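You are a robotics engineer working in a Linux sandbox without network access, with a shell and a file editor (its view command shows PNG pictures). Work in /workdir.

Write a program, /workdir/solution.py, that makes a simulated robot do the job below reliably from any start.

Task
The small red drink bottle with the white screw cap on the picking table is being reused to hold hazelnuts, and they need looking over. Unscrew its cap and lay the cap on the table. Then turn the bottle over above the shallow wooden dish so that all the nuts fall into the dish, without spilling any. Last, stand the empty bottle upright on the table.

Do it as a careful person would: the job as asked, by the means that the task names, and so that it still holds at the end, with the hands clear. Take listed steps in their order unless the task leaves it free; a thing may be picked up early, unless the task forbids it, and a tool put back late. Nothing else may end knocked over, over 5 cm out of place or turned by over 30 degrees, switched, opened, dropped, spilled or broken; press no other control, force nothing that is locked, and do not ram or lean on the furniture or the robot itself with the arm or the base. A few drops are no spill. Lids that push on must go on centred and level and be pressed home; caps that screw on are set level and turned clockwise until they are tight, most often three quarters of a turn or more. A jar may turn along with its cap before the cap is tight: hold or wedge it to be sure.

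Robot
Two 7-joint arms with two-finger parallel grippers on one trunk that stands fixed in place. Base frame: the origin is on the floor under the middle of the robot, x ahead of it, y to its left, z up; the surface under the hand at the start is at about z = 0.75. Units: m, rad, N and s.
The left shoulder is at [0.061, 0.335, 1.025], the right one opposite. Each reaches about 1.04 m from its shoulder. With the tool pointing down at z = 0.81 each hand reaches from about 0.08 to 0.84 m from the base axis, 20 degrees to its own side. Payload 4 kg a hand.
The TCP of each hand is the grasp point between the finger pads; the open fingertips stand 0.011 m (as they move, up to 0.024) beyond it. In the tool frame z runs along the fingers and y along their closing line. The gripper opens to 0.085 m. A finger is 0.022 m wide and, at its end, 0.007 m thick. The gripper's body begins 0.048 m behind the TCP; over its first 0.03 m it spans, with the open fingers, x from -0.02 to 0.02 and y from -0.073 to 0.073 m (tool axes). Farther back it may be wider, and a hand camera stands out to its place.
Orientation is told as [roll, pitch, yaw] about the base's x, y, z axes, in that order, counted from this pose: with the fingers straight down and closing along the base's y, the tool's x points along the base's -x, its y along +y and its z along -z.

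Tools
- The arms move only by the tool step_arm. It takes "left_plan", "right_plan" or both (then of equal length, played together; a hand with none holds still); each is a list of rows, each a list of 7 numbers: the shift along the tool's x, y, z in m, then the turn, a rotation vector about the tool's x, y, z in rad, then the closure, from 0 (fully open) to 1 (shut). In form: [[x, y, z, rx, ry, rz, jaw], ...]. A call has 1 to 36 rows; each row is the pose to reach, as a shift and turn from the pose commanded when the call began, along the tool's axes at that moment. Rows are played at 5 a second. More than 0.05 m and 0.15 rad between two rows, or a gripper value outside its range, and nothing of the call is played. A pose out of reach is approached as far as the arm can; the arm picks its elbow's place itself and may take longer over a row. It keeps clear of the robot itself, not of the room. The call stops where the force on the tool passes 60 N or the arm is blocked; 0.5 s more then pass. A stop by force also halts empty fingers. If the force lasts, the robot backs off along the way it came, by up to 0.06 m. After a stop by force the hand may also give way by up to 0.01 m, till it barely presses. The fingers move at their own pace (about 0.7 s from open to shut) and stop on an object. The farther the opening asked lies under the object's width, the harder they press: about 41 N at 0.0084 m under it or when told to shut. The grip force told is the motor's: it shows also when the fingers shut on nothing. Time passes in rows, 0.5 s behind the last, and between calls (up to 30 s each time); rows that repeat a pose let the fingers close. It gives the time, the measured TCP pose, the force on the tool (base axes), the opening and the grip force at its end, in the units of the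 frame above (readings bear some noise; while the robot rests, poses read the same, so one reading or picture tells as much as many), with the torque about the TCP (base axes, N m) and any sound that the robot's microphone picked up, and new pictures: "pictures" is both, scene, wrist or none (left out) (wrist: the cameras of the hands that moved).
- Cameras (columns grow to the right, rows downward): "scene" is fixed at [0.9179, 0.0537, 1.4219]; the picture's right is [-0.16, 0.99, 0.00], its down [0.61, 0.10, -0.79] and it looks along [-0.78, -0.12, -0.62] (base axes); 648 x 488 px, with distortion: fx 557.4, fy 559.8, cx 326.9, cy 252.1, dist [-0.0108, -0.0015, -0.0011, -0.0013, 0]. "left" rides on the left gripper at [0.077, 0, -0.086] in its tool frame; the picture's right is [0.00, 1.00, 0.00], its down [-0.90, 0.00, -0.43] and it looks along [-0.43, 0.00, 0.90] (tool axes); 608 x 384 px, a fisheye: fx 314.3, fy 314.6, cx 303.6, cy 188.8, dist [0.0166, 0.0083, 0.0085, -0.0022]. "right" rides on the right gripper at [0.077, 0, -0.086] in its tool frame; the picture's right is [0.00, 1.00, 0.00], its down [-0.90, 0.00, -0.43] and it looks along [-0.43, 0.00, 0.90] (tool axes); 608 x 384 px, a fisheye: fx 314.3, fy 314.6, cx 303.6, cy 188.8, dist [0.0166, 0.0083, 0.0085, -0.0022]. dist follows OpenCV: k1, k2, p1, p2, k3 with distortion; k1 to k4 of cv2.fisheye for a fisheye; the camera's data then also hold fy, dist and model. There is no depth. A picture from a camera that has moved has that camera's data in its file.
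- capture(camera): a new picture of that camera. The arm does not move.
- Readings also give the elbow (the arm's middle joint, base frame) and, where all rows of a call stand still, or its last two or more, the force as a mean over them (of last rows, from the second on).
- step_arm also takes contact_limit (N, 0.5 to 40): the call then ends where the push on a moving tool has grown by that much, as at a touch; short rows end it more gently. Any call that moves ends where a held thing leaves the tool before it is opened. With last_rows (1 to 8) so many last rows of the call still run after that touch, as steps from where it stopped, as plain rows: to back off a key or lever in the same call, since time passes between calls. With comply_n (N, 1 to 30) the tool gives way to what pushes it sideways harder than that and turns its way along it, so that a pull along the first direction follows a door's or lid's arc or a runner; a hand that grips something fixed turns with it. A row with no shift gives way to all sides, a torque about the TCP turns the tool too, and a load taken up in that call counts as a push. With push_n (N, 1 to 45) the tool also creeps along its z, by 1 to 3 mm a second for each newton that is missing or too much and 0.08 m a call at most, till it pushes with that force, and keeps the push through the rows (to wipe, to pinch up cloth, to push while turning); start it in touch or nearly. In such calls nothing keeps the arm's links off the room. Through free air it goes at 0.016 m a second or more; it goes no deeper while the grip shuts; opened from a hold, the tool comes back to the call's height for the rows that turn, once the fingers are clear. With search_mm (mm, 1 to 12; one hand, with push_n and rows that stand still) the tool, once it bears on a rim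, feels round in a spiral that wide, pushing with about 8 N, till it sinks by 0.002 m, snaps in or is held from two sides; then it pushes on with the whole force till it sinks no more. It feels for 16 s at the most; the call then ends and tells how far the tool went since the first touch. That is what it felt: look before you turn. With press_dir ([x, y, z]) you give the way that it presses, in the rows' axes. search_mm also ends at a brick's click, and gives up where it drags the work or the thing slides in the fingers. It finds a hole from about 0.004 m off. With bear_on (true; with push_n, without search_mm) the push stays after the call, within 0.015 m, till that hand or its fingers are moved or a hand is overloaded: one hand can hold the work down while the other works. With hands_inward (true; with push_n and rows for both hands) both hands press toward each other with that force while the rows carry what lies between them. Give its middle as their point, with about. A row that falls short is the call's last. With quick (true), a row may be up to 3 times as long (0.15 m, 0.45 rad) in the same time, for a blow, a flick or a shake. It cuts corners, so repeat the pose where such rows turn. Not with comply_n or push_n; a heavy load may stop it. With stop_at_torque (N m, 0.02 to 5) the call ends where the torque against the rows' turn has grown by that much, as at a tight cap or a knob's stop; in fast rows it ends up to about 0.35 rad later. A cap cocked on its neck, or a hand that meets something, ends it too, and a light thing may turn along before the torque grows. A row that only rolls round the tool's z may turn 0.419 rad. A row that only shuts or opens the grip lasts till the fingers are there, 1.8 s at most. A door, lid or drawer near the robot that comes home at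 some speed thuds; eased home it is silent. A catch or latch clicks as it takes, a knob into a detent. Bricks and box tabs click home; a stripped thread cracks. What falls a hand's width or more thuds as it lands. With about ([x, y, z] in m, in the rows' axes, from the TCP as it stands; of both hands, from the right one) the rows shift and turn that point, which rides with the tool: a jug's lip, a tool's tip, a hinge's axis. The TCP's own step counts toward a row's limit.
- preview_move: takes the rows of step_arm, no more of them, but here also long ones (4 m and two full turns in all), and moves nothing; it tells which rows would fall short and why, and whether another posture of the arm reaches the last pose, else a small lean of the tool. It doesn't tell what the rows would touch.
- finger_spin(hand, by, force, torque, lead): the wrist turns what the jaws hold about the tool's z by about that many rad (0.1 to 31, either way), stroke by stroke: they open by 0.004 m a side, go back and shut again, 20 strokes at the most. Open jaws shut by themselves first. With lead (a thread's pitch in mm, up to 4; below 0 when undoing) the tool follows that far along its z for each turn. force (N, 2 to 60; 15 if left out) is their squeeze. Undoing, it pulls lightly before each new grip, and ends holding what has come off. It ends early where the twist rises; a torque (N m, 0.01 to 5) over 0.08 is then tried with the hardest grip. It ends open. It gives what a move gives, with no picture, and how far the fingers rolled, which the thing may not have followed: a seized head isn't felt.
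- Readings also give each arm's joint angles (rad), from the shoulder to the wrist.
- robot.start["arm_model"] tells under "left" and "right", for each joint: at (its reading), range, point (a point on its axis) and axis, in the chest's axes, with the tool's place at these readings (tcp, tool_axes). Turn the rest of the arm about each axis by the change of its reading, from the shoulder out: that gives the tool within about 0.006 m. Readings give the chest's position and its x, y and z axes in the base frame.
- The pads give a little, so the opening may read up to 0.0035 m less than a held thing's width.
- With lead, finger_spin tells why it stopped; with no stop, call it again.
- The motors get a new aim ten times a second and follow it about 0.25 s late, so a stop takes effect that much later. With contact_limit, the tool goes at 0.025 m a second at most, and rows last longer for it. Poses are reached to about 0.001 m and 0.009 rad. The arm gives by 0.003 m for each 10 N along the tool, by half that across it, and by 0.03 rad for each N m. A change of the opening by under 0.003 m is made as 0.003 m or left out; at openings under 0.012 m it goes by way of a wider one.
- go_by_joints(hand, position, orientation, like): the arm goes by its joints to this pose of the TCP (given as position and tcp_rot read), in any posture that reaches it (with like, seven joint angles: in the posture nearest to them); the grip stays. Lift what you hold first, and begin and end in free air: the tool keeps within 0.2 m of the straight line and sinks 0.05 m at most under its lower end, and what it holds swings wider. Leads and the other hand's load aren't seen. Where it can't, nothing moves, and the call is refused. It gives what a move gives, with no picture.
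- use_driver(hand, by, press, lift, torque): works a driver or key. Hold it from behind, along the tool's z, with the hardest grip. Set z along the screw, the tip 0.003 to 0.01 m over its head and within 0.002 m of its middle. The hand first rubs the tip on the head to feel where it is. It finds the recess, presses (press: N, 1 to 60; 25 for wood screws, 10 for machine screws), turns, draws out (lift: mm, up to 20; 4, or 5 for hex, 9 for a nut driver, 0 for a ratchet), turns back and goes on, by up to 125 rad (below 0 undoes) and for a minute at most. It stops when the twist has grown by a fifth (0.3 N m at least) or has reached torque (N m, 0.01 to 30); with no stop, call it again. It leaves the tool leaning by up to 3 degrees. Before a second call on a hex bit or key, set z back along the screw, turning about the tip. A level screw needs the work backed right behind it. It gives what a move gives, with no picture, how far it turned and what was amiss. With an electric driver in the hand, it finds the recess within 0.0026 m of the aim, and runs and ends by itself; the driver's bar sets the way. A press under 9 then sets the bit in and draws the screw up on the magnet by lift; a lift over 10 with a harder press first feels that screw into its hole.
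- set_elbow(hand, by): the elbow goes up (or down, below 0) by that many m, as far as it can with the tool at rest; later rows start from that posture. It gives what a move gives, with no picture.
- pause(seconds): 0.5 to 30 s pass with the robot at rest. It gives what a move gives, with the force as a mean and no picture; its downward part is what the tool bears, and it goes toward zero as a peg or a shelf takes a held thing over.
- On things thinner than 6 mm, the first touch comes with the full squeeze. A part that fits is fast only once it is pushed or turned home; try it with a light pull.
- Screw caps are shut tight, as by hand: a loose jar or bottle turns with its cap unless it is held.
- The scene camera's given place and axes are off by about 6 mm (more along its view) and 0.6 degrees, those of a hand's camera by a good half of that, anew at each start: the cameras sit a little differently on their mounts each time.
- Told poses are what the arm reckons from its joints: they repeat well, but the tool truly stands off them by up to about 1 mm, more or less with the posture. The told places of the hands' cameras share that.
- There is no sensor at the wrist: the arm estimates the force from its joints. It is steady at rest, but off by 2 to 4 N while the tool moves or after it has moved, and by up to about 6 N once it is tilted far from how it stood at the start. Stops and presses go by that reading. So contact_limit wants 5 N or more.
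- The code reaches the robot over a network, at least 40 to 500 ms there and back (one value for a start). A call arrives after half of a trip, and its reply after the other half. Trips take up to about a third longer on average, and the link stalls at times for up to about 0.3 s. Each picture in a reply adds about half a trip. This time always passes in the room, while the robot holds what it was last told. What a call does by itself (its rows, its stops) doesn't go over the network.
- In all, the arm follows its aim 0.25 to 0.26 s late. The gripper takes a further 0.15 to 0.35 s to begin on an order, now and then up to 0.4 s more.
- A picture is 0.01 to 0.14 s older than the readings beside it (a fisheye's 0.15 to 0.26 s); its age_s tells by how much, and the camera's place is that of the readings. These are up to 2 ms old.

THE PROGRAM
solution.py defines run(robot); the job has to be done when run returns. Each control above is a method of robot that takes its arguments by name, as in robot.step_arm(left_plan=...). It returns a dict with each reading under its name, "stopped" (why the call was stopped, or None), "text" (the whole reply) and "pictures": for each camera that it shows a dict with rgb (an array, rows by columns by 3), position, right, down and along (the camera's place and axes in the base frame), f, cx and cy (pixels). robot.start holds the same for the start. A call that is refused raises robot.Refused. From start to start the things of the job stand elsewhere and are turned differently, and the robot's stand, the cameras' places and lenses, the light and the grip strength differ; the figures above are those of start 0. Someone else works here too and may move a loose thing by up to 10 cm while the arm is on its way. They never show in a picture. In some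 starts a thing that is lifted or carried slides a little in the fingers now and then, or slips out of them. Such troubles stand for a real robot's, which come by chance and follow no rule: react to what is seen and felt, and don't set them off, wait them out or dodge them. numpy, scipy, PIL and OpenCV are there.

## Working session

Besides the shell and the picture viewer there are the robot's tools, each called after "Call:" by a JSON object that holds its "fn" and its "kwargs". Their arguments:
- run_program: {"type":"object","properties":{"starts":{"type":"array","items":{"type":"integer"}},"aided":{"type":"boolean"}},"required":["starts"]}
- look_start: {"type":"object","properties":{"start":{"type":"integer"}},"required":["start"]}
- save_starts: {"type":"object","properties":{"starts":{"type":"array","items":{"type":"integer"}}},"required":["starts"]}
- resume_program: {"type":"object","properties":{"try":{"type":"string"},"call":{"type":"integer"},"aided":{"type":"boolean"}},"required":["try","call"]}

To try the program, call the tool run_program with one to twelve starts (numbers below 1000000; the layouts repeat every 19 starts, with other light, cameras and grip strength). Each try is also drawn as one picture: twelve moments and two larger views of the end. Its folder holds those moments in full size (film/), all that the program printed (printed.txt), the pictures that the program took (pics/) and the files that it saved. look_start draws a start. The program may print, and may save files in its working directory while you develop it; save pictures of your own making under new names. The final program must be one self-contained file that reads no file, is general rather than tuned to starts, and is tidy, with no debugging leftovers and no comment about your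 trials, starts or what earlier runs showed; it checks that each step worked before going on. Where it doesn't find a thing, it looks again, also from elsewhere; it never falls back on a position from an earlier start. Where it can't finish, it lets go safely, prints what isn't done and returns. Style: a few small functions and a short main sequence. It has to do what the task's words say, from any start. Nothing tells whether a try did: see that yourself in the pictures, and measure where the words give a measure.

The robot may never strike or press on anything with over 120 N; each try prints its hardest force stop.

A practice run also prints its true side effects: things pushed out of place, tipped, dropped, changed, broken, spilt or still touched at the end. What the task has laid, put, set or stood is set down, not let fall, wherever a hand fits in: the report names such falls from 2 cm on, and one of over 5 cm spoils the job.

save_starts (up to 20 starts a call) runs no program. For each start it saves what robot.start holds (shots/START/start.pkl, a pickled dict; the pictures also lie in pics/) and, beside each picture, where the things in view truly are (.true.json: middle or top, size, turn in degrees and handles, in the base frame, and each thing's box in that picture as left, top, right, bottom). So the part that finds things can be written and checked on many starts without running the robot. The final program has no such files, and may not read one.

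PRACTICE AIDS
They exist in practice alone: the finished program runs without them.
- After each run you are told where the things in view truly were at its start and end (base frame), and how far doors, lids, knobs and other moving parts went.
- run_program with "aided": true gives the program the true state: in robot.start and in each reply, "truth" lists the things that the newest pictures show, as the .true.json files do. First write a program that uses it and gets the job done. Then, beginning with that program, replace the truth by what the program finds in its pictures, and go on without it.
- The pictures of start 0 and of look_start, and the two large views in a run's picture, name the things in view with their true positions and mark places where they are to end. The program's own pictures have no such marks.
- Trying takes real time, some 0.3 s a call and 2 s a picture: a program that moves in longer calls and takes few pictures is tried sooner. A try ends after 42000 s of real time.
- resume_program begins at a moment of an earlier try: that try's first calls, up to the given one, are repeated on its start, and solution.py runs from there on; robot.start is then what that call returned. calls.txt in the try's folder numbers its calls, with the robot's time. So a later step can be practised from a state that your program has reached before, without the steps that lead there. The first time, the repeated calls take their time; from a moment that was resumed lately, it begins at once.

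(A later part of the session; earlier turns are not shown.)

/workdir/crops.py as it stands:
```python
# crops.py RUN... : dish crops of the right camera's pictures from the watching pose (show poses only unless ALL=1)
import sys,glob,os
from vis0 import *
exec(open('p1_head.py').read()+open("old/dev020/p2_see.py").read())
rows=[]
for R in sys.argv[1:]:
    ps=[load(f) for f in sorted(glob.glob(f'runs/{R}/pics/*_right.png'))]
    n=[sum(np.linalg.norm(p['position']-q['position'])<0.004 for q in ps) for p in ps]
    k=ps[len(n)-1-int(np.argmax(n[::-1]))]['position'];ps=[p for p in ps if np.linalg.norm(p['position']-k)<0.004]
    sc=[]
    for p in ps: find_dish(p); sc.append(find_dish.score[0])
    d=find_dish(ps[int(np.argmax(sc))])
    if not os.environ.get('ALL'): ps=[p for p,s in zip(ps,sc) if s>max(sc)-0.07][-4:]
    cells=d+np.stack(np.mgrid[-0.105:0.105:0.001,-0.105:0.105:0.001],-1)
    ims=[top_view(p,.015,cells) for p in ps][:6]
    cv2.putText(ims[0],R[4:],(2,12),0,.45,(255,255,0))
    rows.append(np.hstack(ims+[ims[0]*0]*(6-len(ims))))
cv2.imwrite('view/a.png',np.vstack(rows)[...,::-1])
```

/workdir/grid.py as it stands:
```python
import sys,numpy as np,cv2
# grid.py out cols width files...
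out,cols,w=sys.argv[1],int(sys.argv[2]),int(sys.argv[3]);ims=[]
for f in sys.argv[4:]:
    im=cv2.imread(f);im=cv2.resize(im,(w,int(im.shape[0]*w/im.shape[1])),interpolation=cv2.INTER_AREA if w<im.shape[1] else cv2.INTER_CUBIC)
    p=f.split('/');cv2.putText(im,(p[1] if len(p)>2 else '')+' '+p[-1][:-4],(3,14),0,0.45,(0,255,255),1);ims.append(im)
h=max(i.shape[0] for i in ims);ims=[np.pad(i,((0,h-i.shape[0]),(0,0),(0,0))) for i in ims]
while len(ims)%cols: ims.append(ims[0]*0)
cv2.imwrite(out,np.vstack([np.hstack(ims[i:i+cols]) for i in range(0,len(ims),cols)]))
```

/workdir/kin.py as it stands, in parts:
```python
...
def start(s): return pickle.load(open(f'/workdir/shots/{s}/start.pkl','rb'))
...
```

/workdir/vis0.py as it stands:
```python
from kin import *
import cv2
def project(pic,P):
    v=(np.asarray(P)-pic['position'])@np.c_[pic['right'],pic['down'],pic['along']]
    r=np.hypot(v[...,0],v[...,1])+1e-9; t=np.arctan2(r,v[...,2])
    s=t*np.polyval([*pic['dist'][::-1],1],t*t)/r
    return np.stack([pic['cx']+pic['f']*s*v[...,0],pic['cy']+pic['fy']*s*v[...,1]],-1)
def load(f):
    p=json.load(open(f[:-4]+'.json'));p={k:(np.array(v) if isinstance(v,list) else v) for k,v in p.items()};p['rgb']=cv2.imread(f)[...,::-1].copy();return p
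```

```bash
cd /workdir; cp solution.py old/final021.py; ls runs/021_start114/film | tail -4; python3 crops.py 021_start{114..118}; cp view/a.png view/a1.png; python3 crops.py 021_start{119..123}; python3 - <<'E'
import cv2,numpy as np
a=cv2.imread('/workdir/view/a1.png')[:,:840];b=cv2.imread('/workdir/view/a.png')[:,:840]
cv2.imwrite('/workdir/view/a.png',np.hstack([a,b]))
E
python3 - <<'E'
import cv2,numpy as np,glob
ims=[]
for s in range(114,124):
    im=cv2.imread(f'/workdir/runs/021_start{s}/film.png')[600:1000,54:586];cv2.putText(im,str(s),(4,20),0,.7,(0,255,255),2);ims.append(im)
ims+= [ims[0]*0]*2
cv2.imwrite('/workdir/view/b.png',np.vstack([np.hstack(ims[i:i+3]) for i in range(0,12,3)]))
E
```

```text
08_142s.png
09_151s.png
10_169s.png
11_182s.png
```

View /workdir/view/a.png

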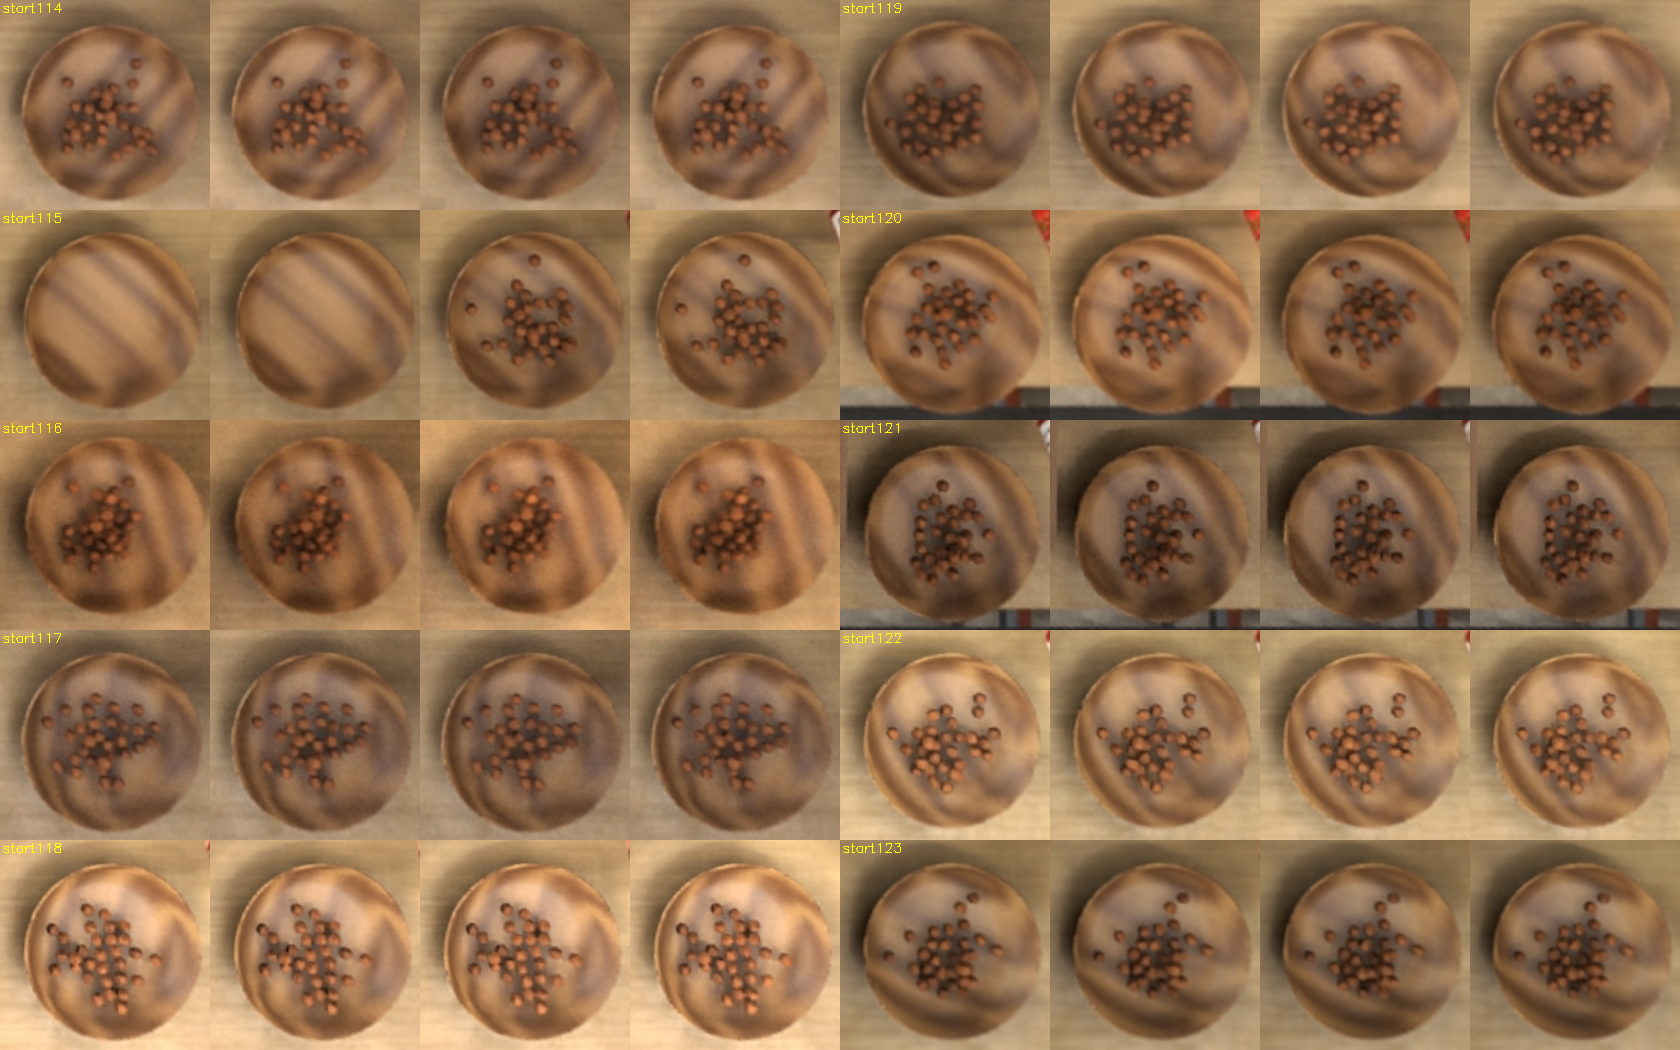

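View /workdir/view/b.png

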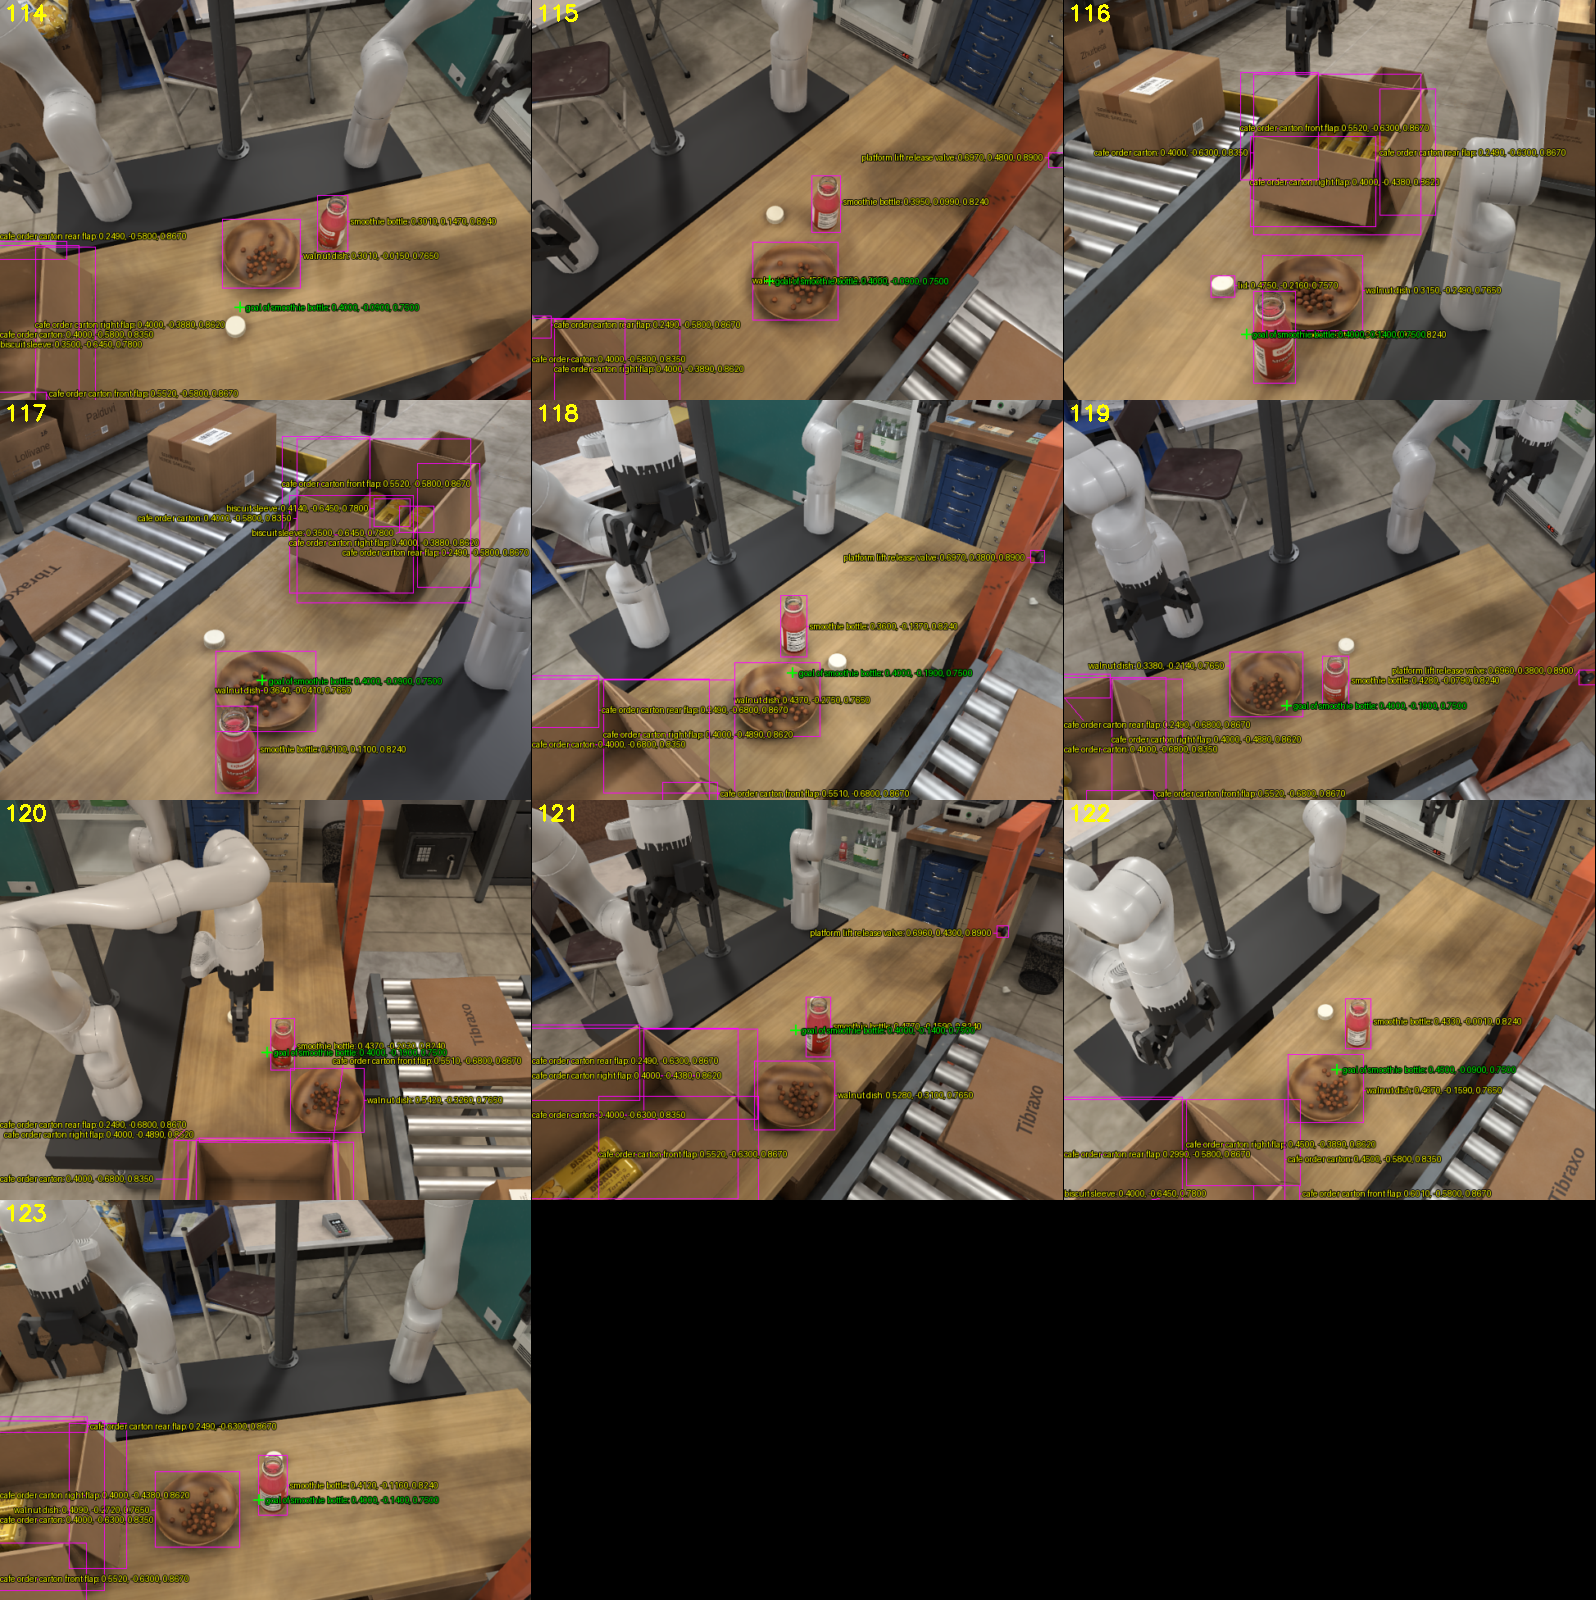

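Call:
{"fn": "run_program", "kwargs": {"starts": [124,125,126,127,128,129,130,131,132]}}

```text
start 124: the program ran to its end; ended at 201 s after 81 calls; force stops 0; side effects: none; picture: runs/022_start124/film.png
truly, at the start (base frame, m): smoothie bottle middle [0.315, 0.071, 0.824], turned 109.0 degrees; picking table top [0.4, -0.19, 0.75], turned 90.0 degrees; walnut dish middle [0.472, -0.298, 0.765], turned -143.0 degrees; lid middle [0.315, 0.071, 0.894], turned 109.0 degrees; cafe order carton right flap middle [0.4, -0.488, 0.862], turned to 250.1 degrees (shut 0.0, open 190.0); cafe order carton front flap middle [0.552, -0.68, 0.867], turned to 250.1 degrees (shut 0.0, open 190.0)
truly, at the end (base frame, m): smoothie bottle middle [0.408, -0.152, 0.824], turned 129.0 degrees; picking table top [0.4, -0.19, 0.75], turned 90.0 degrees; walnut dish middle [0.472, -0.298, 0.765], turned -143.0 degrees; cafe order carton right flap middle [0.4, -0.488, 0.862], turned to 250.1 degrees (shut 0.0, open 190.0); cafe order carton rear flap middle [0.249, -0.68, 0.867], turned to 250.1 degrees (shut 0.0, open 190.0); cafe order carton middle [0.4, -0.68, 0.835], turned 90.0 degrees; cafe order carton front flap middle [0.552, -0.68, 0.867], turned to 250.1 degrees (shut 0.0, open 190.0)
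truly, parts that move: cafe order carton right flap turns from 0 (shut) to 190 (open) degrees: 250.1 at the start, 250.1 to 250.1 on the way, 250.1 at the end; cafe order carton front flap turns from 0 (shut) to 190 (open) degrees: 250.1 at the start, 250.1 to 250.1 on the way, 250.1 at the end; cafe order carton rear flap turns from 0 (shut) to 190 (open) degrees: 250.1 at the start, 250.1 to 250.1 on the way, 250.1 at the end
Done.

start 125: the program ran to its end; ended at 207 s after 77 calls; force stops 0; side effects: none; picture: runs/022_start125/film.png
truly, at the start (base frame, m): smoothie bottle middle [0.526, -0.053, 0.824], turned 84.0 degrees; picking table top [0.4, -0.19, 0.75], turned 90.0 degrees; walnut dish middle [0.323, -0.245, 0.765], turned 86.0 degrees; cafe order carton right flap middle [0.4, -0.488, 0.862], turned to 250.1 degrees (shut 0.0, open 190.0); lid middle [0.526, -0.053, 0.894], turned 84.0 degrees; cafe order carton front flap middle [0.552, -0.68, 0.867], turned to 250.1 degrees (shut 0.0, open 190.0); cafe order carton middle [0.4, -0.68, 0.835], turned 90.0 degrees
truly, at the end (base frame, m): smoothie bottle middle [0.305, -0.088, 0.824], turned 46.0 degrees; picking table top [0.4, -0.19, 0.75], turned 90.0 degrees; walnut dish middle [0.323, -0.245, 0.765], turned 86.0 degrees; cafe order carton right flap middle [0.4, -0.488, 0.862], turned to 250.1 degrees (shut 0.0, open 190.0); cafe order carton rear flap middle [0.249, -0.68, 0.867], turned to 250.1 degrees (shut 0.0, open 190.0); lid middle [0.484, -0.219, 0.757], turned 88.0 degrees; cafe order carton middle [0.4, -0.68, 0.835], turned 90.0 degrees; cafe order carton front flap middle [0.552, -0.68, 0.867], turned to 250.1 degrees (shut 0.0, open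 190.0)
truly, parts that move: cafe order carton right flap turns from 0 (shut) to 190 (open) degrees: 250.1 at the start, 250.1 to 250.1 on the way, 250.1 at the end; cafe order carton front flap turns from 0 (shut) to 190 (open) degrees: 250.1 at the start, 250.1 to 250.1 on the way, 250.1 at the end; cafe order carton rear flap turns from 0 (shut) to 190 (open) degrees: 250.1 at the start, 250.1 to 250.1 on the way, 250.1 at the end; roller conveyor fourteenth roller turns from 0 (shut) to 360 (open) degrees: 0 at the start, 0 to 0 on the way, 0 at the end; roller conveyor thirteenth roller turns from 0 (shut) to 360 (open) degrees: 0 at the start, 0 to 0 on the way, 0 at the end; roller conveyor twelfth roller turns from 0 (shut) to 360 (open) degrees: 0 at the start, 0 to 0 on the way, 0 at the end; roller conveyor eleventh roller turns from 0 (shut) to 360 (open) degrees: 0 at the start, 0 to 0 on the way, 0 at the end; roller conveyor tenth roller turns from 0 (shut) to 360 (open) degrees: 0 at the start, 0 to 0 on the way, 0 at the end
Done.

start 126: the program ran to its end; ended at 188 s after 78 calls; force stops 0; side effects: none; picture: runs/022_start126/film.png
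truly, at the start (base frame, m): smoothie bottle middle [0.297, 0.194, 0.824], turned -52.0 degrees; picking table top [0.45, -0.19, 0.75], turned 90.0 degrees; walnut dish middle [0.58, 0.042, 0.765], turned -34.0 degrees; lid middle [0.297, 0.194, 0.894], turned -52.0 degrees; cafe order carton right flap middle [0.45, -0.488, 0.862], turned to 250.1 degrees (shut 0.0, open 190.0)
truly, at the end (base frame, m): smoothie bottle middle [0.478, 0.172, 0.824], turned -12.0 degrees; picking table top [0.45, -0.19, 0.75], turned 90.0 degrees; walnut dish middle [0.58, 0.042, 0.765], turned -34.0 degrees; cafe order carton right flap middle [0.45, -0.488, 0.862], turned to 250.1 degrees (shut 0.0, open 190.0); cafe order carton rear flap middle [0.299, -0.68, 0.867], turned to 250.1 degrees (shut 0.0, open 190.0); cafe order carton middle [0.45, -0.68, 0.835], turned 90.0 degrees
truly, parts that move: cafe order carton right flap turns from 0 (shut) to 190 (open) degrees: 250.1 at the start, 250.1 to 250.1 on the way, 250.1 at the end; cafe order carton rear flap turns from 0 (shut) to 190 (open) degrees: 250.1 at the start, 250.1 to 250.1 on the way, 250.1 at the end; roller conveyor thirteenth roller turns from 0 (shut) to 360 (open) degrees: 0 at the start, 0 to 0 on the way, 0 at the end
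Done.

start 127: the program ran to its end; ended at 228 s after 88 calls; force stops 0; side effects: none; picture: runs/022_start127/film.png
truly, at the start (base frame, m): smoothie bottle middle [0.581, 0.215, 0.824], turned 18.0 degrees; picking table top [0.45, -0.19, 0.75], turned 90.0 degrees; walnut dish middle [0.585, -0.053, 0.765], turned 14.0 degrees; lid middle [0.581, 0.215, 0.894], turned 18.0 degrees; platform lift release valve middle [0.747, 0.38, 0.89], turned to 0.0 degrees (shut 0.0, open 90.0)
truly, at the end (base frame, m): smoothie bottle middle [0.483, 0.073, 0.824], turned -6.0 degrees; picking table top [0.45, -0.19, 0.75], turned 90.0 degrees; walnut dish middle [0.585, -0.053, 0.765], turned 14.0 degrees; cafe order carton right flap middle [0.45, -0.489, 0.862], turned to 250.1 degrees (shut 0.0, open 190.0); cafe order carton rear flap middle [0.299, -0.68, 0.867], turned to 250.1 degrees (shut 0.0, open 190.0); cafe order carton middle [0.45, -0.68, 0.835], turned 90.0 degrees
truly, parts that move: platform lift release valve turns from 0 (shut) to 90 (open) degrees: 0 at the start, 0 to 0 on the way, 0 at the end; cafe order carton right flap turns from 0 (shut) to 190 (open) degrees: 250.1 at the start, 250.1 to 250.1 on the way, 250.1 at the end; cafe order carton rear flap turns from 0 (shut) to 190 (open) degrees: 250.1 at the start, 250.1 to 250.1 on the way, 250.1 at the end; roller conveyor fourteenth roller turns from 0 (shut) to 360 (open) degrees: 0 at the start, 0 to 0 on the way, 0 at the end; roller conveyor twelfth roller turns from 0 (shut) to 360 (open) degrees: 0 at the start, 0 to 0 on the way, 0 at the end; roller conveyor eleventh roller turns from 0 (shut) to 360 (open) degrees: 0 at the start, 0 to 0 on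 the way, 0 at the end
Done.

start 128: the program ran to its end; ended at 233 s after 110 calls; force stops 0; side effects: none; picture: runs/022_start128/film.png
truly, at the start (base frame, m): smoothie bottle middle [0.645, 0.096, 0.824], turned 0.0 degrees; picking table top [0.7, -0.14, 0.75], turned 90.0 degrees; walnut dish middle [0.742, -0.065, 0.765], turned 21.0 degrees; lid middle [0.645, 0.096, 0.894], turned 0.0 degrees; cafe order carton right flap middle [0.7, -0.439, 0.862], turned to 250.1 degrees (shut 0.0, open 190.0)
truly, at the end (base frame, m): smoothie bottle middle [0.606, 0.008, 0.824], turned -26.0 degrees; picking table top [0.7, -0.14, 0.75], turned 90.0 degrees; walnut dish middle [0.742, -0.065, 0.765], turned 21.0 degrees; cafe order carton rear flap middle [0.549, -0.63, 0.867], turned to 250.1 degrees (shut 0.0, open 190.0); cafe order carton right flap middle [0.7, -0.439, 0.862], turned to 250.1 degrees (shut 0.0, open 190.0)
truly, parts that move: cafe order carton right flap turns from 0 (shut) to 190 (open) degrees: 250.1 at the start, 250.1 to 250.1 on the way, 250.1 at the end; cafe order carton rear flap turns from 0 (shut) to 190 (open) degrees: 250.1 at the start, 250.1 to 250.1 on the way, 250.1 at the end
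Trouble: the left hand did not arrive (stopped in row 5 (left hand): the held thing left the tool; the commanded pose is now the measured one)
Done.

start 129: the program ran to its end; ended at 292 s after 129 calls; force stops 0; side effects: none; picture: runs/022_start129/film.png
truly, at the start (base frame, m): smoothie bottle middle [0.625, 0.286, 0.824], turned 45.0 degrees; picking table top [0.45, -0.09, 0.75], turned 90.0 degrees; walnut dish middle [0.506, -0.271, 0.765], turned 58.0 degrees; lid middle [0.625, 0.286, 0.894], turned 45.0 degrees; platform lift release valve middle [0.746, 0.48, 0.89], turned to 0.0 degrees (shut 0.0, open 90.0); cafe order carton right flap middle [0.45, -0.388, 0.862], turned to 250.1 degrees (shut 0.0, open 190.0)
truly, at the end (base frame, m): smoothie bottle middle [0.453, -0.118, 0.824], turned 11.0 degrees; picking table top [0.45, -0.09, 0.75], turned 90.0 degrees; walnut dish middle [0.506, -0.271, 0.765], turned 58.0 degrees; cafe order carton right flap middle [0.45, -0.388, 0.862], turned to 250.1 degrees (shut 0.0, open 190.0); cafe order carton rear flap middle [0.299, -0.58, 0.867], turned to 250.1 degrees (shut 0.0, open 190.0); cafe order carton middle [0.45, -0.58, 0.835], turned 90.0 degrees; cafe order carton front flap middle [0.602, -0.58, 0.867], turned to 250.1 degrees (shut 0.0, open 190.0); biscuit sleeve middle [0.4, -0.645, 0.78], turned 92.0 degrees
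truly, parts that move: platform lift release valve turns from 0 (shut) to 90 (open) degrees: 0 at the start, 0 to 0 on the way, 0 at the end; cafe order carton right flap turns from 0 (shut) to 190 (open) degrees: 250.1 at the start, 250.1 to 250.1 on the way, 250.1 at the end; cafe order carton rear flap turns from 0 (shut) to 190 (open) degrees: 250.1 at the start, 250.1 to 250.1 on the way, 250.1 at the end; cafe order carton front flap turns from 0 (shut) to 190 (open) degrees: 250.1 at the start, 250.1 to 250.1 on the way, 250.1 at the end; roller conveyor fourteenth roller turns from 0 (shut) to 360 (open) degrees: 0 at the start, 0 to 0 on the way, 0 at the end; roller conveyor thirteenth roller turns from 0 (shut) to 360 (open) degrees: 0 at the start, 0 to 0 on the way, 0 at the end; roller conveyor twelfth roller turns from 0 (shut) to 360 (open) degrees: 0 at the start, 0 to 0 on the way, 0 at the end; station order carton right flap turns from 0 (shut) to 140 (open) degrees: -0 at the start, -0 to -0 on the way, -0 at the end
Trouble: the left hand did not arrive (stopped in row 9 (left hand): the held thing left the tool; the commanded pose is now the measured one)
Trouble: a pose is out of the left hand's reach
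Trouble: a pose is out of the left hand's reach
Done.

start 130: the program ran to its end; ended at 219 s after 88 calls; force stops 0; side effects: none; picture: runs/022_start130/film.png
truly, at the start (base frame, m): smoothie bottle middle [0.459, 0.223, 0.824], turned 35.0 degrees; picking table top [0.45, -0.14, 0.75], turned 90.0 degrees; walnut dish middle [0.365, -0.004, 0.765], turned 71.0 degrees; lid middle [0.459, 0.223, 0.894], turned 35.0 degrees; cafe order carton right flap middle [0.45, -0.439, 0.862], turned to 250.1 degrees (shut 0.0, open 190.0)
truly, at the end (base frame, m): smoothie bottle middle [0.321, 0.15, 0.824], turned -1.0 degrees; picking table top [0.45, -0.14, 0.75], turned 90.0 degrees; walnut dish middle [0.365, -0.004, 0.765], turned 71.0 degrees; cafe order carton right flap middle [0.45, -0.439, 0.862], turned to 250.1 degrees (shut 0.0, open 190.0); cafe order carton rear flap middle [0.299, -0.63, 0.867], turned to 250.1 degrees (shut 0.0, open 190.0); cafe order carton middle [0.45, -0.63, 0.835], turned 90.0 degrees; lid middle [0.324, -0.165, 0.757], turned 22.0 degrees; cafe order carton front flap middle [0.601, -0.63, 0.867], turned to 250.1 degrees (shut 0.0, open 190.0)
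truly, parts that move: cafe order carton right flap turns from 0 (shut) to 190 (open) degrees: 250.1 at the start, 250.1 to 250.1 on the way, 250.1 at the end; cafe order carton rear flap turns from 0 (shut) to 190 (open) degrees: 250.1 at the start, 250.1 to 250.1 on the way, 250.1 at the end; cafe order carton front flap turns from 0 (shut) to 190 (open) degrees: 250.1 at the start, 250.1 to 250.1 on the way, 250.1 at the end
Done.

start 131: the program ran to its end; ended at 467 s after 231 calls; force stops 0; side effects: smoothie bottle tipped; picture: runs/022_start131/film.png
truly, at the start (base frame, m): smoothie bottle middle [0.422, 0.187, 0.824], turned 162.0 degrees; picking table top [0.4, -0.04, 0.75], turned 90.0 degrees; walnut dish middle [0.439, -0.195, 0.765], turned 153.0 degrees; lid middle [0.422, 0.187, 0.894], turned 162.0 degrees; cafe order carton right flap middle [0.4, -0.339, 0.862], turned to 250.1 degrees (shut 0.0, open 190.0)
truly, at the end (base frame, m): smoothie bottle middle [0.981, 1.422, 0.028], turned 137.0 degrees; picking table top [0.4, -0.04, 0.75], turned 90.0 degrees; walnut dish middle [0.441, -0.199, 0.765], turned 152.0 degrees; cafe order carton right flap middle [0.4, -0.339, 0.862], turned to 250.1 degrees (shut 0.0, open 190.0); cafe order carton rear flap middle [0.249, -0.53, 0.867], turned to 250.1 degrees (shut 0.0, open 190.0); cafe order carton middle [0.4, -0.53, 0.835], turned 90.0 degrees; cafe order carton front flap middle [0.551, -0.53, 0.867], turned to 250.1 degrees (shut 0.0, open 190.0); biscuit sleeve middle [0.35, -0.595, 0.78], turned 92.0 degrees; biscuit sleeve middle [0.414, -0.595, 0.78], turned 91.0 degrees; biscuit sleeve middle [0.478, -0.595, 0.78], turned 90.0 degrees; cafe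 order carton left flap middle [0.4, -0.721, 0.862], turned to 250.1 degrees (shut 0.0, open 190.0)
truly, parts that move: cafe order carton right flap turns from 0 (shut) to 190 (open) degrees: 250.1 at the start, 250.1 to 250.1 on the way, 250.1 at the end; cafe order carton front flap turns from 0 (shut) to 190 (open) degrees: 250.1 at the start, 250.1 to 250.1 on the way, 250.1 at the end; cafe order carton rear flap turns from 0 (shut) to 190 (open) degrees: 250.1 at the start, 250.1 to 250.1 on the way, 250.1 at the end; cafe order carton left flap turns from 0 (shut) to 190 (open) degrees: 250.1 at the start, 250.1 to 250.1 on the way, 250.1 at the end; station order carton right flap turns from 0 (shut) to 140 (open) degrees: -0 at the start, -0 to -0 on the way, -0 at the end; station order carton front flap turns from 0 (shut) to 140 (open) degrees: -0 at the start, -0 to -0 on the way, -0 at the end
Trouble: the bottle was not found
Trouble: the bottle was not found
Trouble: the bottle was not found
Trouble: the bottle was not found
Trouble: the bottle was not found
Trouble: the bottle was not found
Not done: stand the bottle on the table

start 132: the program ran to its end; ended at 196 s after 79 calls; force stops 0; side effects: none; picture: runs/022_start132/film.png
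truly, at the start (base frame, m): smoothie bottle middle [0.415, 0.092, 0.824], turned -138.0 degrees; picking table top [0.4, -0.14, 0.75], turned 90.0 degrees; walnut dish middle [0.448, -0.17, 0.765], turned -20.0 degrees; lid middle [0.415, 0.092, 0.894], turned -138.0 degrees; cafe order carton right flap middle [0.4, -0.439, 0.862], turned to 250.1 degrees (shut 0.0, open 190.0)
truly, at the end (base frame, m): smoothie bottle middle [0.421, -0.009, 0.824], turned -143.0 degrees; picking table top [0.4, -0.14, 0.75], turned 90.0 degrees; walnut dish middle [0.448, -0.17, 0.765], turned -20.0 degrees; cafe order carton right flap middle [0.4, -0.439, 0.862], turned to 250.1 degrees (shut 0.0, open 190.0); cafe order carton rear flap middle [0.249, -0.63, 0.867], turned to 250.1 degrees (shut 0.0, open 190.0); cafe order carton middle [0.4, -0.63, 0.835], turned 90.0 degrees; cafe order carton front flap middle [0.551, -0.63, 0.867], turned to 250.1 degrees (shut 0.0, open 190.0)
truly, parts that move: cafe order carton right flap turns from 0 (shut) to 190 (open) degrees: 250.1 at the start, 250.1 to 250.1 on the way, 250.1 at the end; cafe order carton rear flap turns from 0 (shut) to 190 (open) degrees: 250.1 at the start, 250.1 to 250.1 on the way, 250.1 at the end; cafe order carton front flap turns from 0 (shut) to 190 (open) degrees: 250.1 at the start, 250.1 to 250.1 on the way, 250.1 at the end
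Done.
```

```bash
cd /workdir; sed -n 55,84p runs/022_start131/calls.txt | tr '\n' ';'; echo; ls runs/022_start131/pics/*.png | xargs -n1 basename | sed -n 18,34p | tr '\n' ' '; ls runs/022_start131/film | tr '\n' ' '
```

```text
55 123.2 s step_arm;56 125.4 s step_arm;57 125.5 s capture;58 129.6 s step_arm;59 129.7 s capture;60 131.9 s step_arm;61 135.1 s step_arm;62 138.0 s step_arm;63 143.3 s set_elbow;64 143.4 s capture;65 146.8 s step_arm;66 151.8 s set_elbow;67 151.9 s capture;68 157.5 s step_arm;69 163.2 s step_arm;70 164.6 s step_arm;71 164.7 s capture;72 167.9 s step_arm;73 168.0 s capture;74 173.6 s step_arm;75 179.2 s step_arm;76 180.6 s step_arm;77 180.7 s capture;78 182.6 s step_arm;79 184.4 s step_arm;80 186.6 s step_arm;81 194.0 s step_arm;82 194.1 s capture;83 197.2 s step_arm;84 197.2 s capture;
050_right.png 053_right.png 056_right.png 063_right.png 071_right.png 073_right.png 080_right.png 084_right.png 089_right.png 091_right.png 096_right.png 102_left.png 105_left.png 107_left.png 109_left.png 111_left.png 114_left.png 00_0s.png 01_23s.png 02_44s.png 03_63s.png 04_118s.png 05_143s.png 06_184s.png 07_223s.png 08_264s.png 09_320s.png 10_404s.png 11_467s.png 
```

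View /workdir/runs/022_start131/film.png

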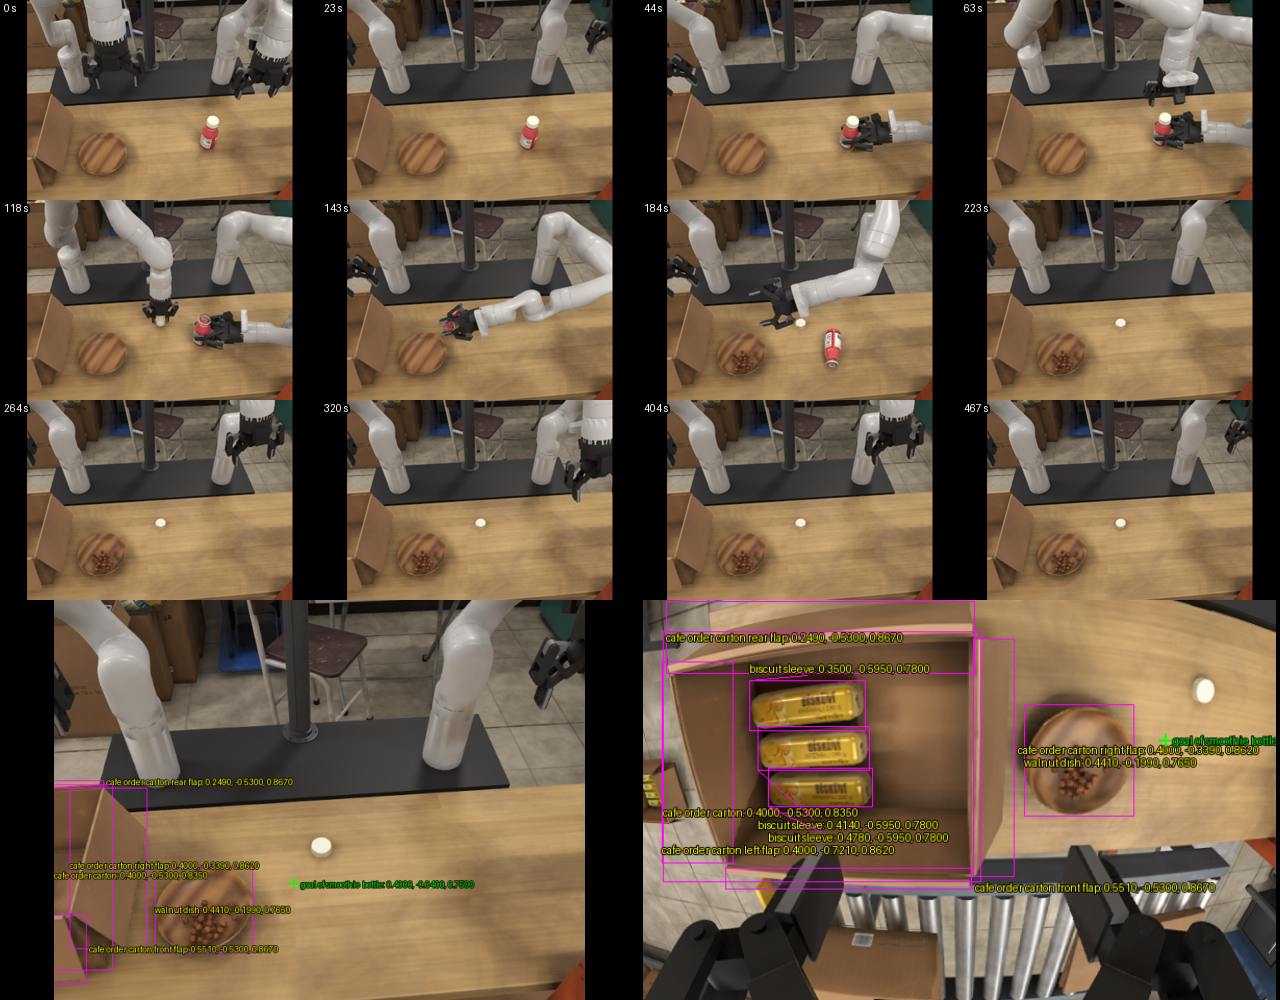

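```bash
cd /workdir && python3 grid.py view/a.png 3 520 runs/022_start131/pics/{080,084,089,091,096}_right.png runs/022_start131/film/06_184s.png; ls runs/022_start131 ; cat > solution.py <<'E'
def run(robot):
    print(robot.start['text'][:900])
E
```

```text
calls.txt
film
film.png
pics
printed.txt
solution.py
```

View /workdir/view/a.png

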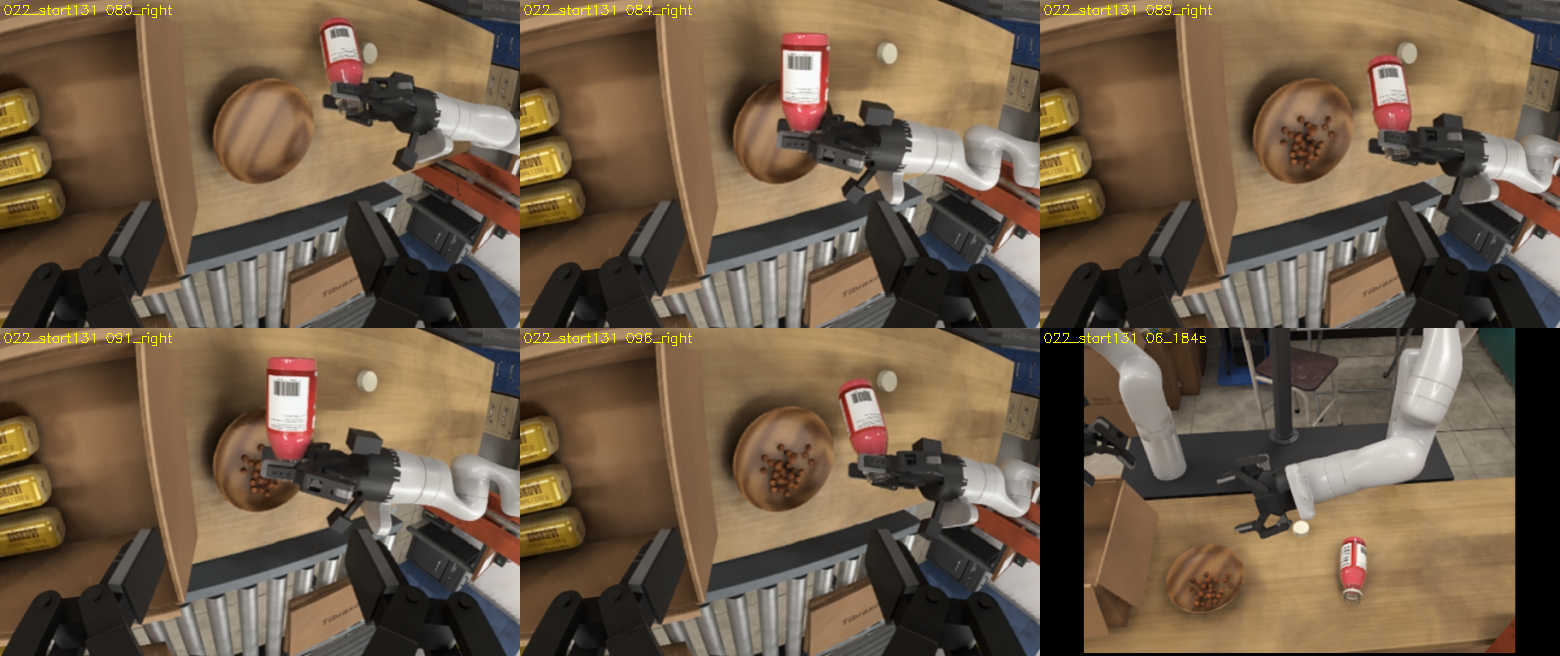

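Call:
{"fn": "resume_program", "kwargs": {"try": "022_start131", "call": 76, "aided": true}}

```text
start 131: the program ran to its end; ended at 181 s after 0 calls; force stops 0; side effects: smoothie bottle tipped; smoothie bottle is still touched; picture: runs/023_start131/film.png
truly, at the start (base frame, m): smoothie bottle middle [0.422, 0.187, 0.824], turned 162.0 degrees; picking table top [0.4, -0.04, 0.75], turned 90.0 degrees; walnut dish middle [0.439, -0.195, 0.765], turned 153.0 degrees; lid middle [0.422, 0.187, 0.894], turned 162.0 degrees; cafe order carton right flap middle [0.4, -0.339, 0.862], turned to 250.1 degrees (shut 0.0, open 190.0)
truly, at the end (base frame, m): smoothie bottle middle [0.384, -0.096, 0.838], turned 179.0 degrees; picking table top [0.4, -0.04, 0.75], turned 90.0 degrees; walnut dish middle [0.439, -0.195, 0.765], turned 153.0 degrees; cafe order carton right flap middle [0.4, -0.339, 0.862], turned to 250.1 degrees (shut 0.0, open 190.0); lid middle [0.314, 0.021, 0.757], turned 158.0 degrees; cafe order carton rear flap middle [0.249, -0.53, 0.867], turned to 250.1 degrees (shut 0.0, open 190.0); cafe order carton middle [0.4, -0.53, 0.835], turned 90.0 degrees; cafe order carton front flap middle [0.551, -0.53, 0.867], turned to 250.1 degrees (shut 0.0, open 190.0); biscuit sleeve middle [0.35, -0.595, 0.78], turned 92.0 degrees; biscuit sleeve middle [0.414, -0.595, 0.78], turned 91.0 degrees; biscuit sleeve middle [0.478, -0.595, 0.78], turned 90.0 degrees
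truly, parts that move: cafe order carton right flap turns from 0 (shut) to 190 (open) degrees: 250.1 at the start, 250.1 to 250.1 on the way, 250.1 at the end; cafe order carton front flap turns from 0 (shut) to 190 (open) degrees: 250.1 at the start, 250.1 to 250.1 on the way, 250.1 at the end; cafe order carton rear flap turns from 0 (shut) to 190 (open) degrees: 250.1 at the start, 250.1 to 250.1 on the way, 250.1 at the end; cafe order carton left flap turns from 0 (shut) to 190 (open) degrees: 250.1 at the start, 250.1 to 250.1 on the way, 250.1 at the end; station order carton right flap turns from 0 (shut) to 140 (open) degrees: -0 at the start, -0 to -0 on the way, -0 at the end; station order carton front flap turns from 0 (shut) to 140 (open) degrees: -0 at the start, -0 to -0 on the way, -0 at the end
time: 180.6
left_position: [0.4284, -0.1129, 0.8688]
left_tcp_rot: [1.098, 0.557, 2.761]
left_ft_force: [0.9, 0.9, -4.0]
left_moment: [-0.39, -0.14, 0.04]
left_width: 0.0336
left_grasp_force: 41.7
left_joint angles: [0.178, 0.934, -0.29, 1.902, -1.593, 0.901, 1.843]
left_elbow: [0.393, 0.276, 1.2762]
right_position: [0.3744, -0.3292, 1.0485]
right_tcp_rot: [0.413, 0.003, 0.002]
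right_ft_force: [0.3, 1.4, -1.3]
right_moment: [-0.14, -0.06, -0.16]
right_width: 0.0851
right_grasp_force: 0.1
right_joint angles: [-1.429, 0.48, -1.508, 1.799, 0.07, 1.285, 3.06]
right_elbow: [0.075, -0.5179, 1.4009]
left joints allow a turn about the tool's z of: [1.222, -4.887]
chest position: [-0.0001, 0.0, 1.0247]
chest axes: [[1.0, 0.0, 0.0], [0.0, 1.0, 0.0], [0.0, 0.0, 1.0]]
```

```bash
cd /workdir; sed -n 26,76p runs/022_start129/calls.txt | sed 's/step_arm/s/;s/capture/c/;s/ s / /' | tr '\n' ';'; cat > solution.py <<'E'
def run(robot):
    print([l[:230] for l in robot.start['text'].split('\n') if not l.startswith(('right','chest','left_mom','left_grasp'))])
E
```

```text
26 54.4 s;27 54.7 c;28 57.0 s;29 57.3 c;30 59.1 s;31 59.3 c;32 61.8 s;33 64.1 s;34 64.3 c;35 66.0 s;36 68.5 s;37 70.1 s;38 72.0 s;39 74.3 s;40 80.5 s;41 80.7 c;42 83.9 s;43 84.1 c;44 90.7 go_by_joints;45 91.0 c;46 92.8 s;47 93.2 c;48 95.0 s;49 95.2 c;50 96.7 s;51 96.9 c;52 98.7 s;53 99.0 c;54 101.5 s;55 103.1 s;56 103.3 c;57 105.9 s;58 107.4 s;59 107.7 c;60 109.1 s;61 112.1 s;62 114.0 s;63 115.2 s;64 116.8 s;65 122.5 s;66 122.8 c;67 124.9 s;68 125.1 c;69 130.1 go_by_joints;70 130.4 c;71 132.2 s;72 132.5 c;73 134.2 s;74 134.4 c;75 136.0 s;76 136.2 c;
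```

Call:
{"fn": "resume_program", "kwargs": {"try": "022_start131", "call": 60}}

```text
start 131: the program ran to its end; ended at 132 s after 0 calls; force stops 0; side effects: smoothie bottle is still touched; picture: runs/024_start131/film.png
truly, at the start (base frame, m): smoothie bottle middle [0.422, 0.187, 0.824], turned 162.0 degrees; picking table top [0.4, -0.04, 0.75], turned 90.0 degrees; walnut dish middle [0.439, -0.195, 0.765], turned 153.0 degrees; lid middle [0.422, 0.187, 0.894], turned 162.0 degrees; cafe order carton right flap middle [0.4, -0.339, 0.862], turned to 250.1 degrees (shut 0.0, open 190.0)
truly, at the end (base frame, m): smoothie bottle middle [0.405, 0.163, 0.825], turned 155.0 degrees; picking table top [0.4, -0.04, 0.75], turned 90.0 degrees; walnut dish middle [0.439, -0.195, 0.765], turned 153.0 degrees; cafe order carton right flap middle [0.4, -0.339, 0.862], turned to 250.1 degrees (shut 0.0, open 190.0); lid middle [0.314, 0.021, 0.757], turned 158.0 degrees; cafe order carton rear flap middle [0.249, -0.53, 0.867], turned to 250.1 degrees (shut 0.0, open 190.0); cafe order carton middle [0.4, -0.53, 0.835], turned 90.0 degrees; cafe order carton front flap middle [0.551, -0.53, 0.867], turned to 250.1 degrees (shut 0.0, open 190.0); biscuit sleeve middle [0.35, -0.595, 0.78], turned 92.0 degrees; biscuit sleeve middle [0.414, -0.595, 0.78], turned 91.0 degrees; biscuit sleeve middle [0.478, -0.595, 0.78], turned 90.0 degrees
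truly, parts that move: cafe order carton right flap turns from 0 (shut) to 190 (open) degrees: 250.1 at the start, 250.1 to 250.1 on the way, 250.1 at the end; cafe order carton front flap turns from 0 (shut) to 190 (open) degrees: 250.1 at the start, 250.1 to 250.1 on the way, 250.1 at the end; cafe order carton rear flap turns from 0 (shut) to 190 (open) degrees: 250.1 at the start, 250.1 to 250.1 on the way, 250.1 at the end; cafe order carton left flap turns from 0 (shut) to 190 (open) degrees: 250.1 at the start, 250.1 to 250.1 on the way, 250.1 at the end; station order carton right flap turns from 0 (shut) to 140 (open) degrees: -0 at the start, -0 to -0 on the way, -0 at the end; station order carton front flap turns from 0 (shut) to 140 (open) degrees: -0 at the start, -0 to -0 on the way, -0 at the end
['time: 131.9', 'left_position: [0.403, 0.1557, 0.8686]', 'left_tcp_rot: [-0.004, 1.358, 1.295]', 'left_ft_force: [-0.5, 0.2, -1.8]', 'left_width: 0.0403', 'left_joint angles: [-0.595, 1.124, -0.483, 1.843, -0.737, 1.185, 2.669]', 'left_elbow: [0.37, 0.547, 1.2102]', "left joints allow a turn about the tool's z of: [1.92, -6.109]"]
```

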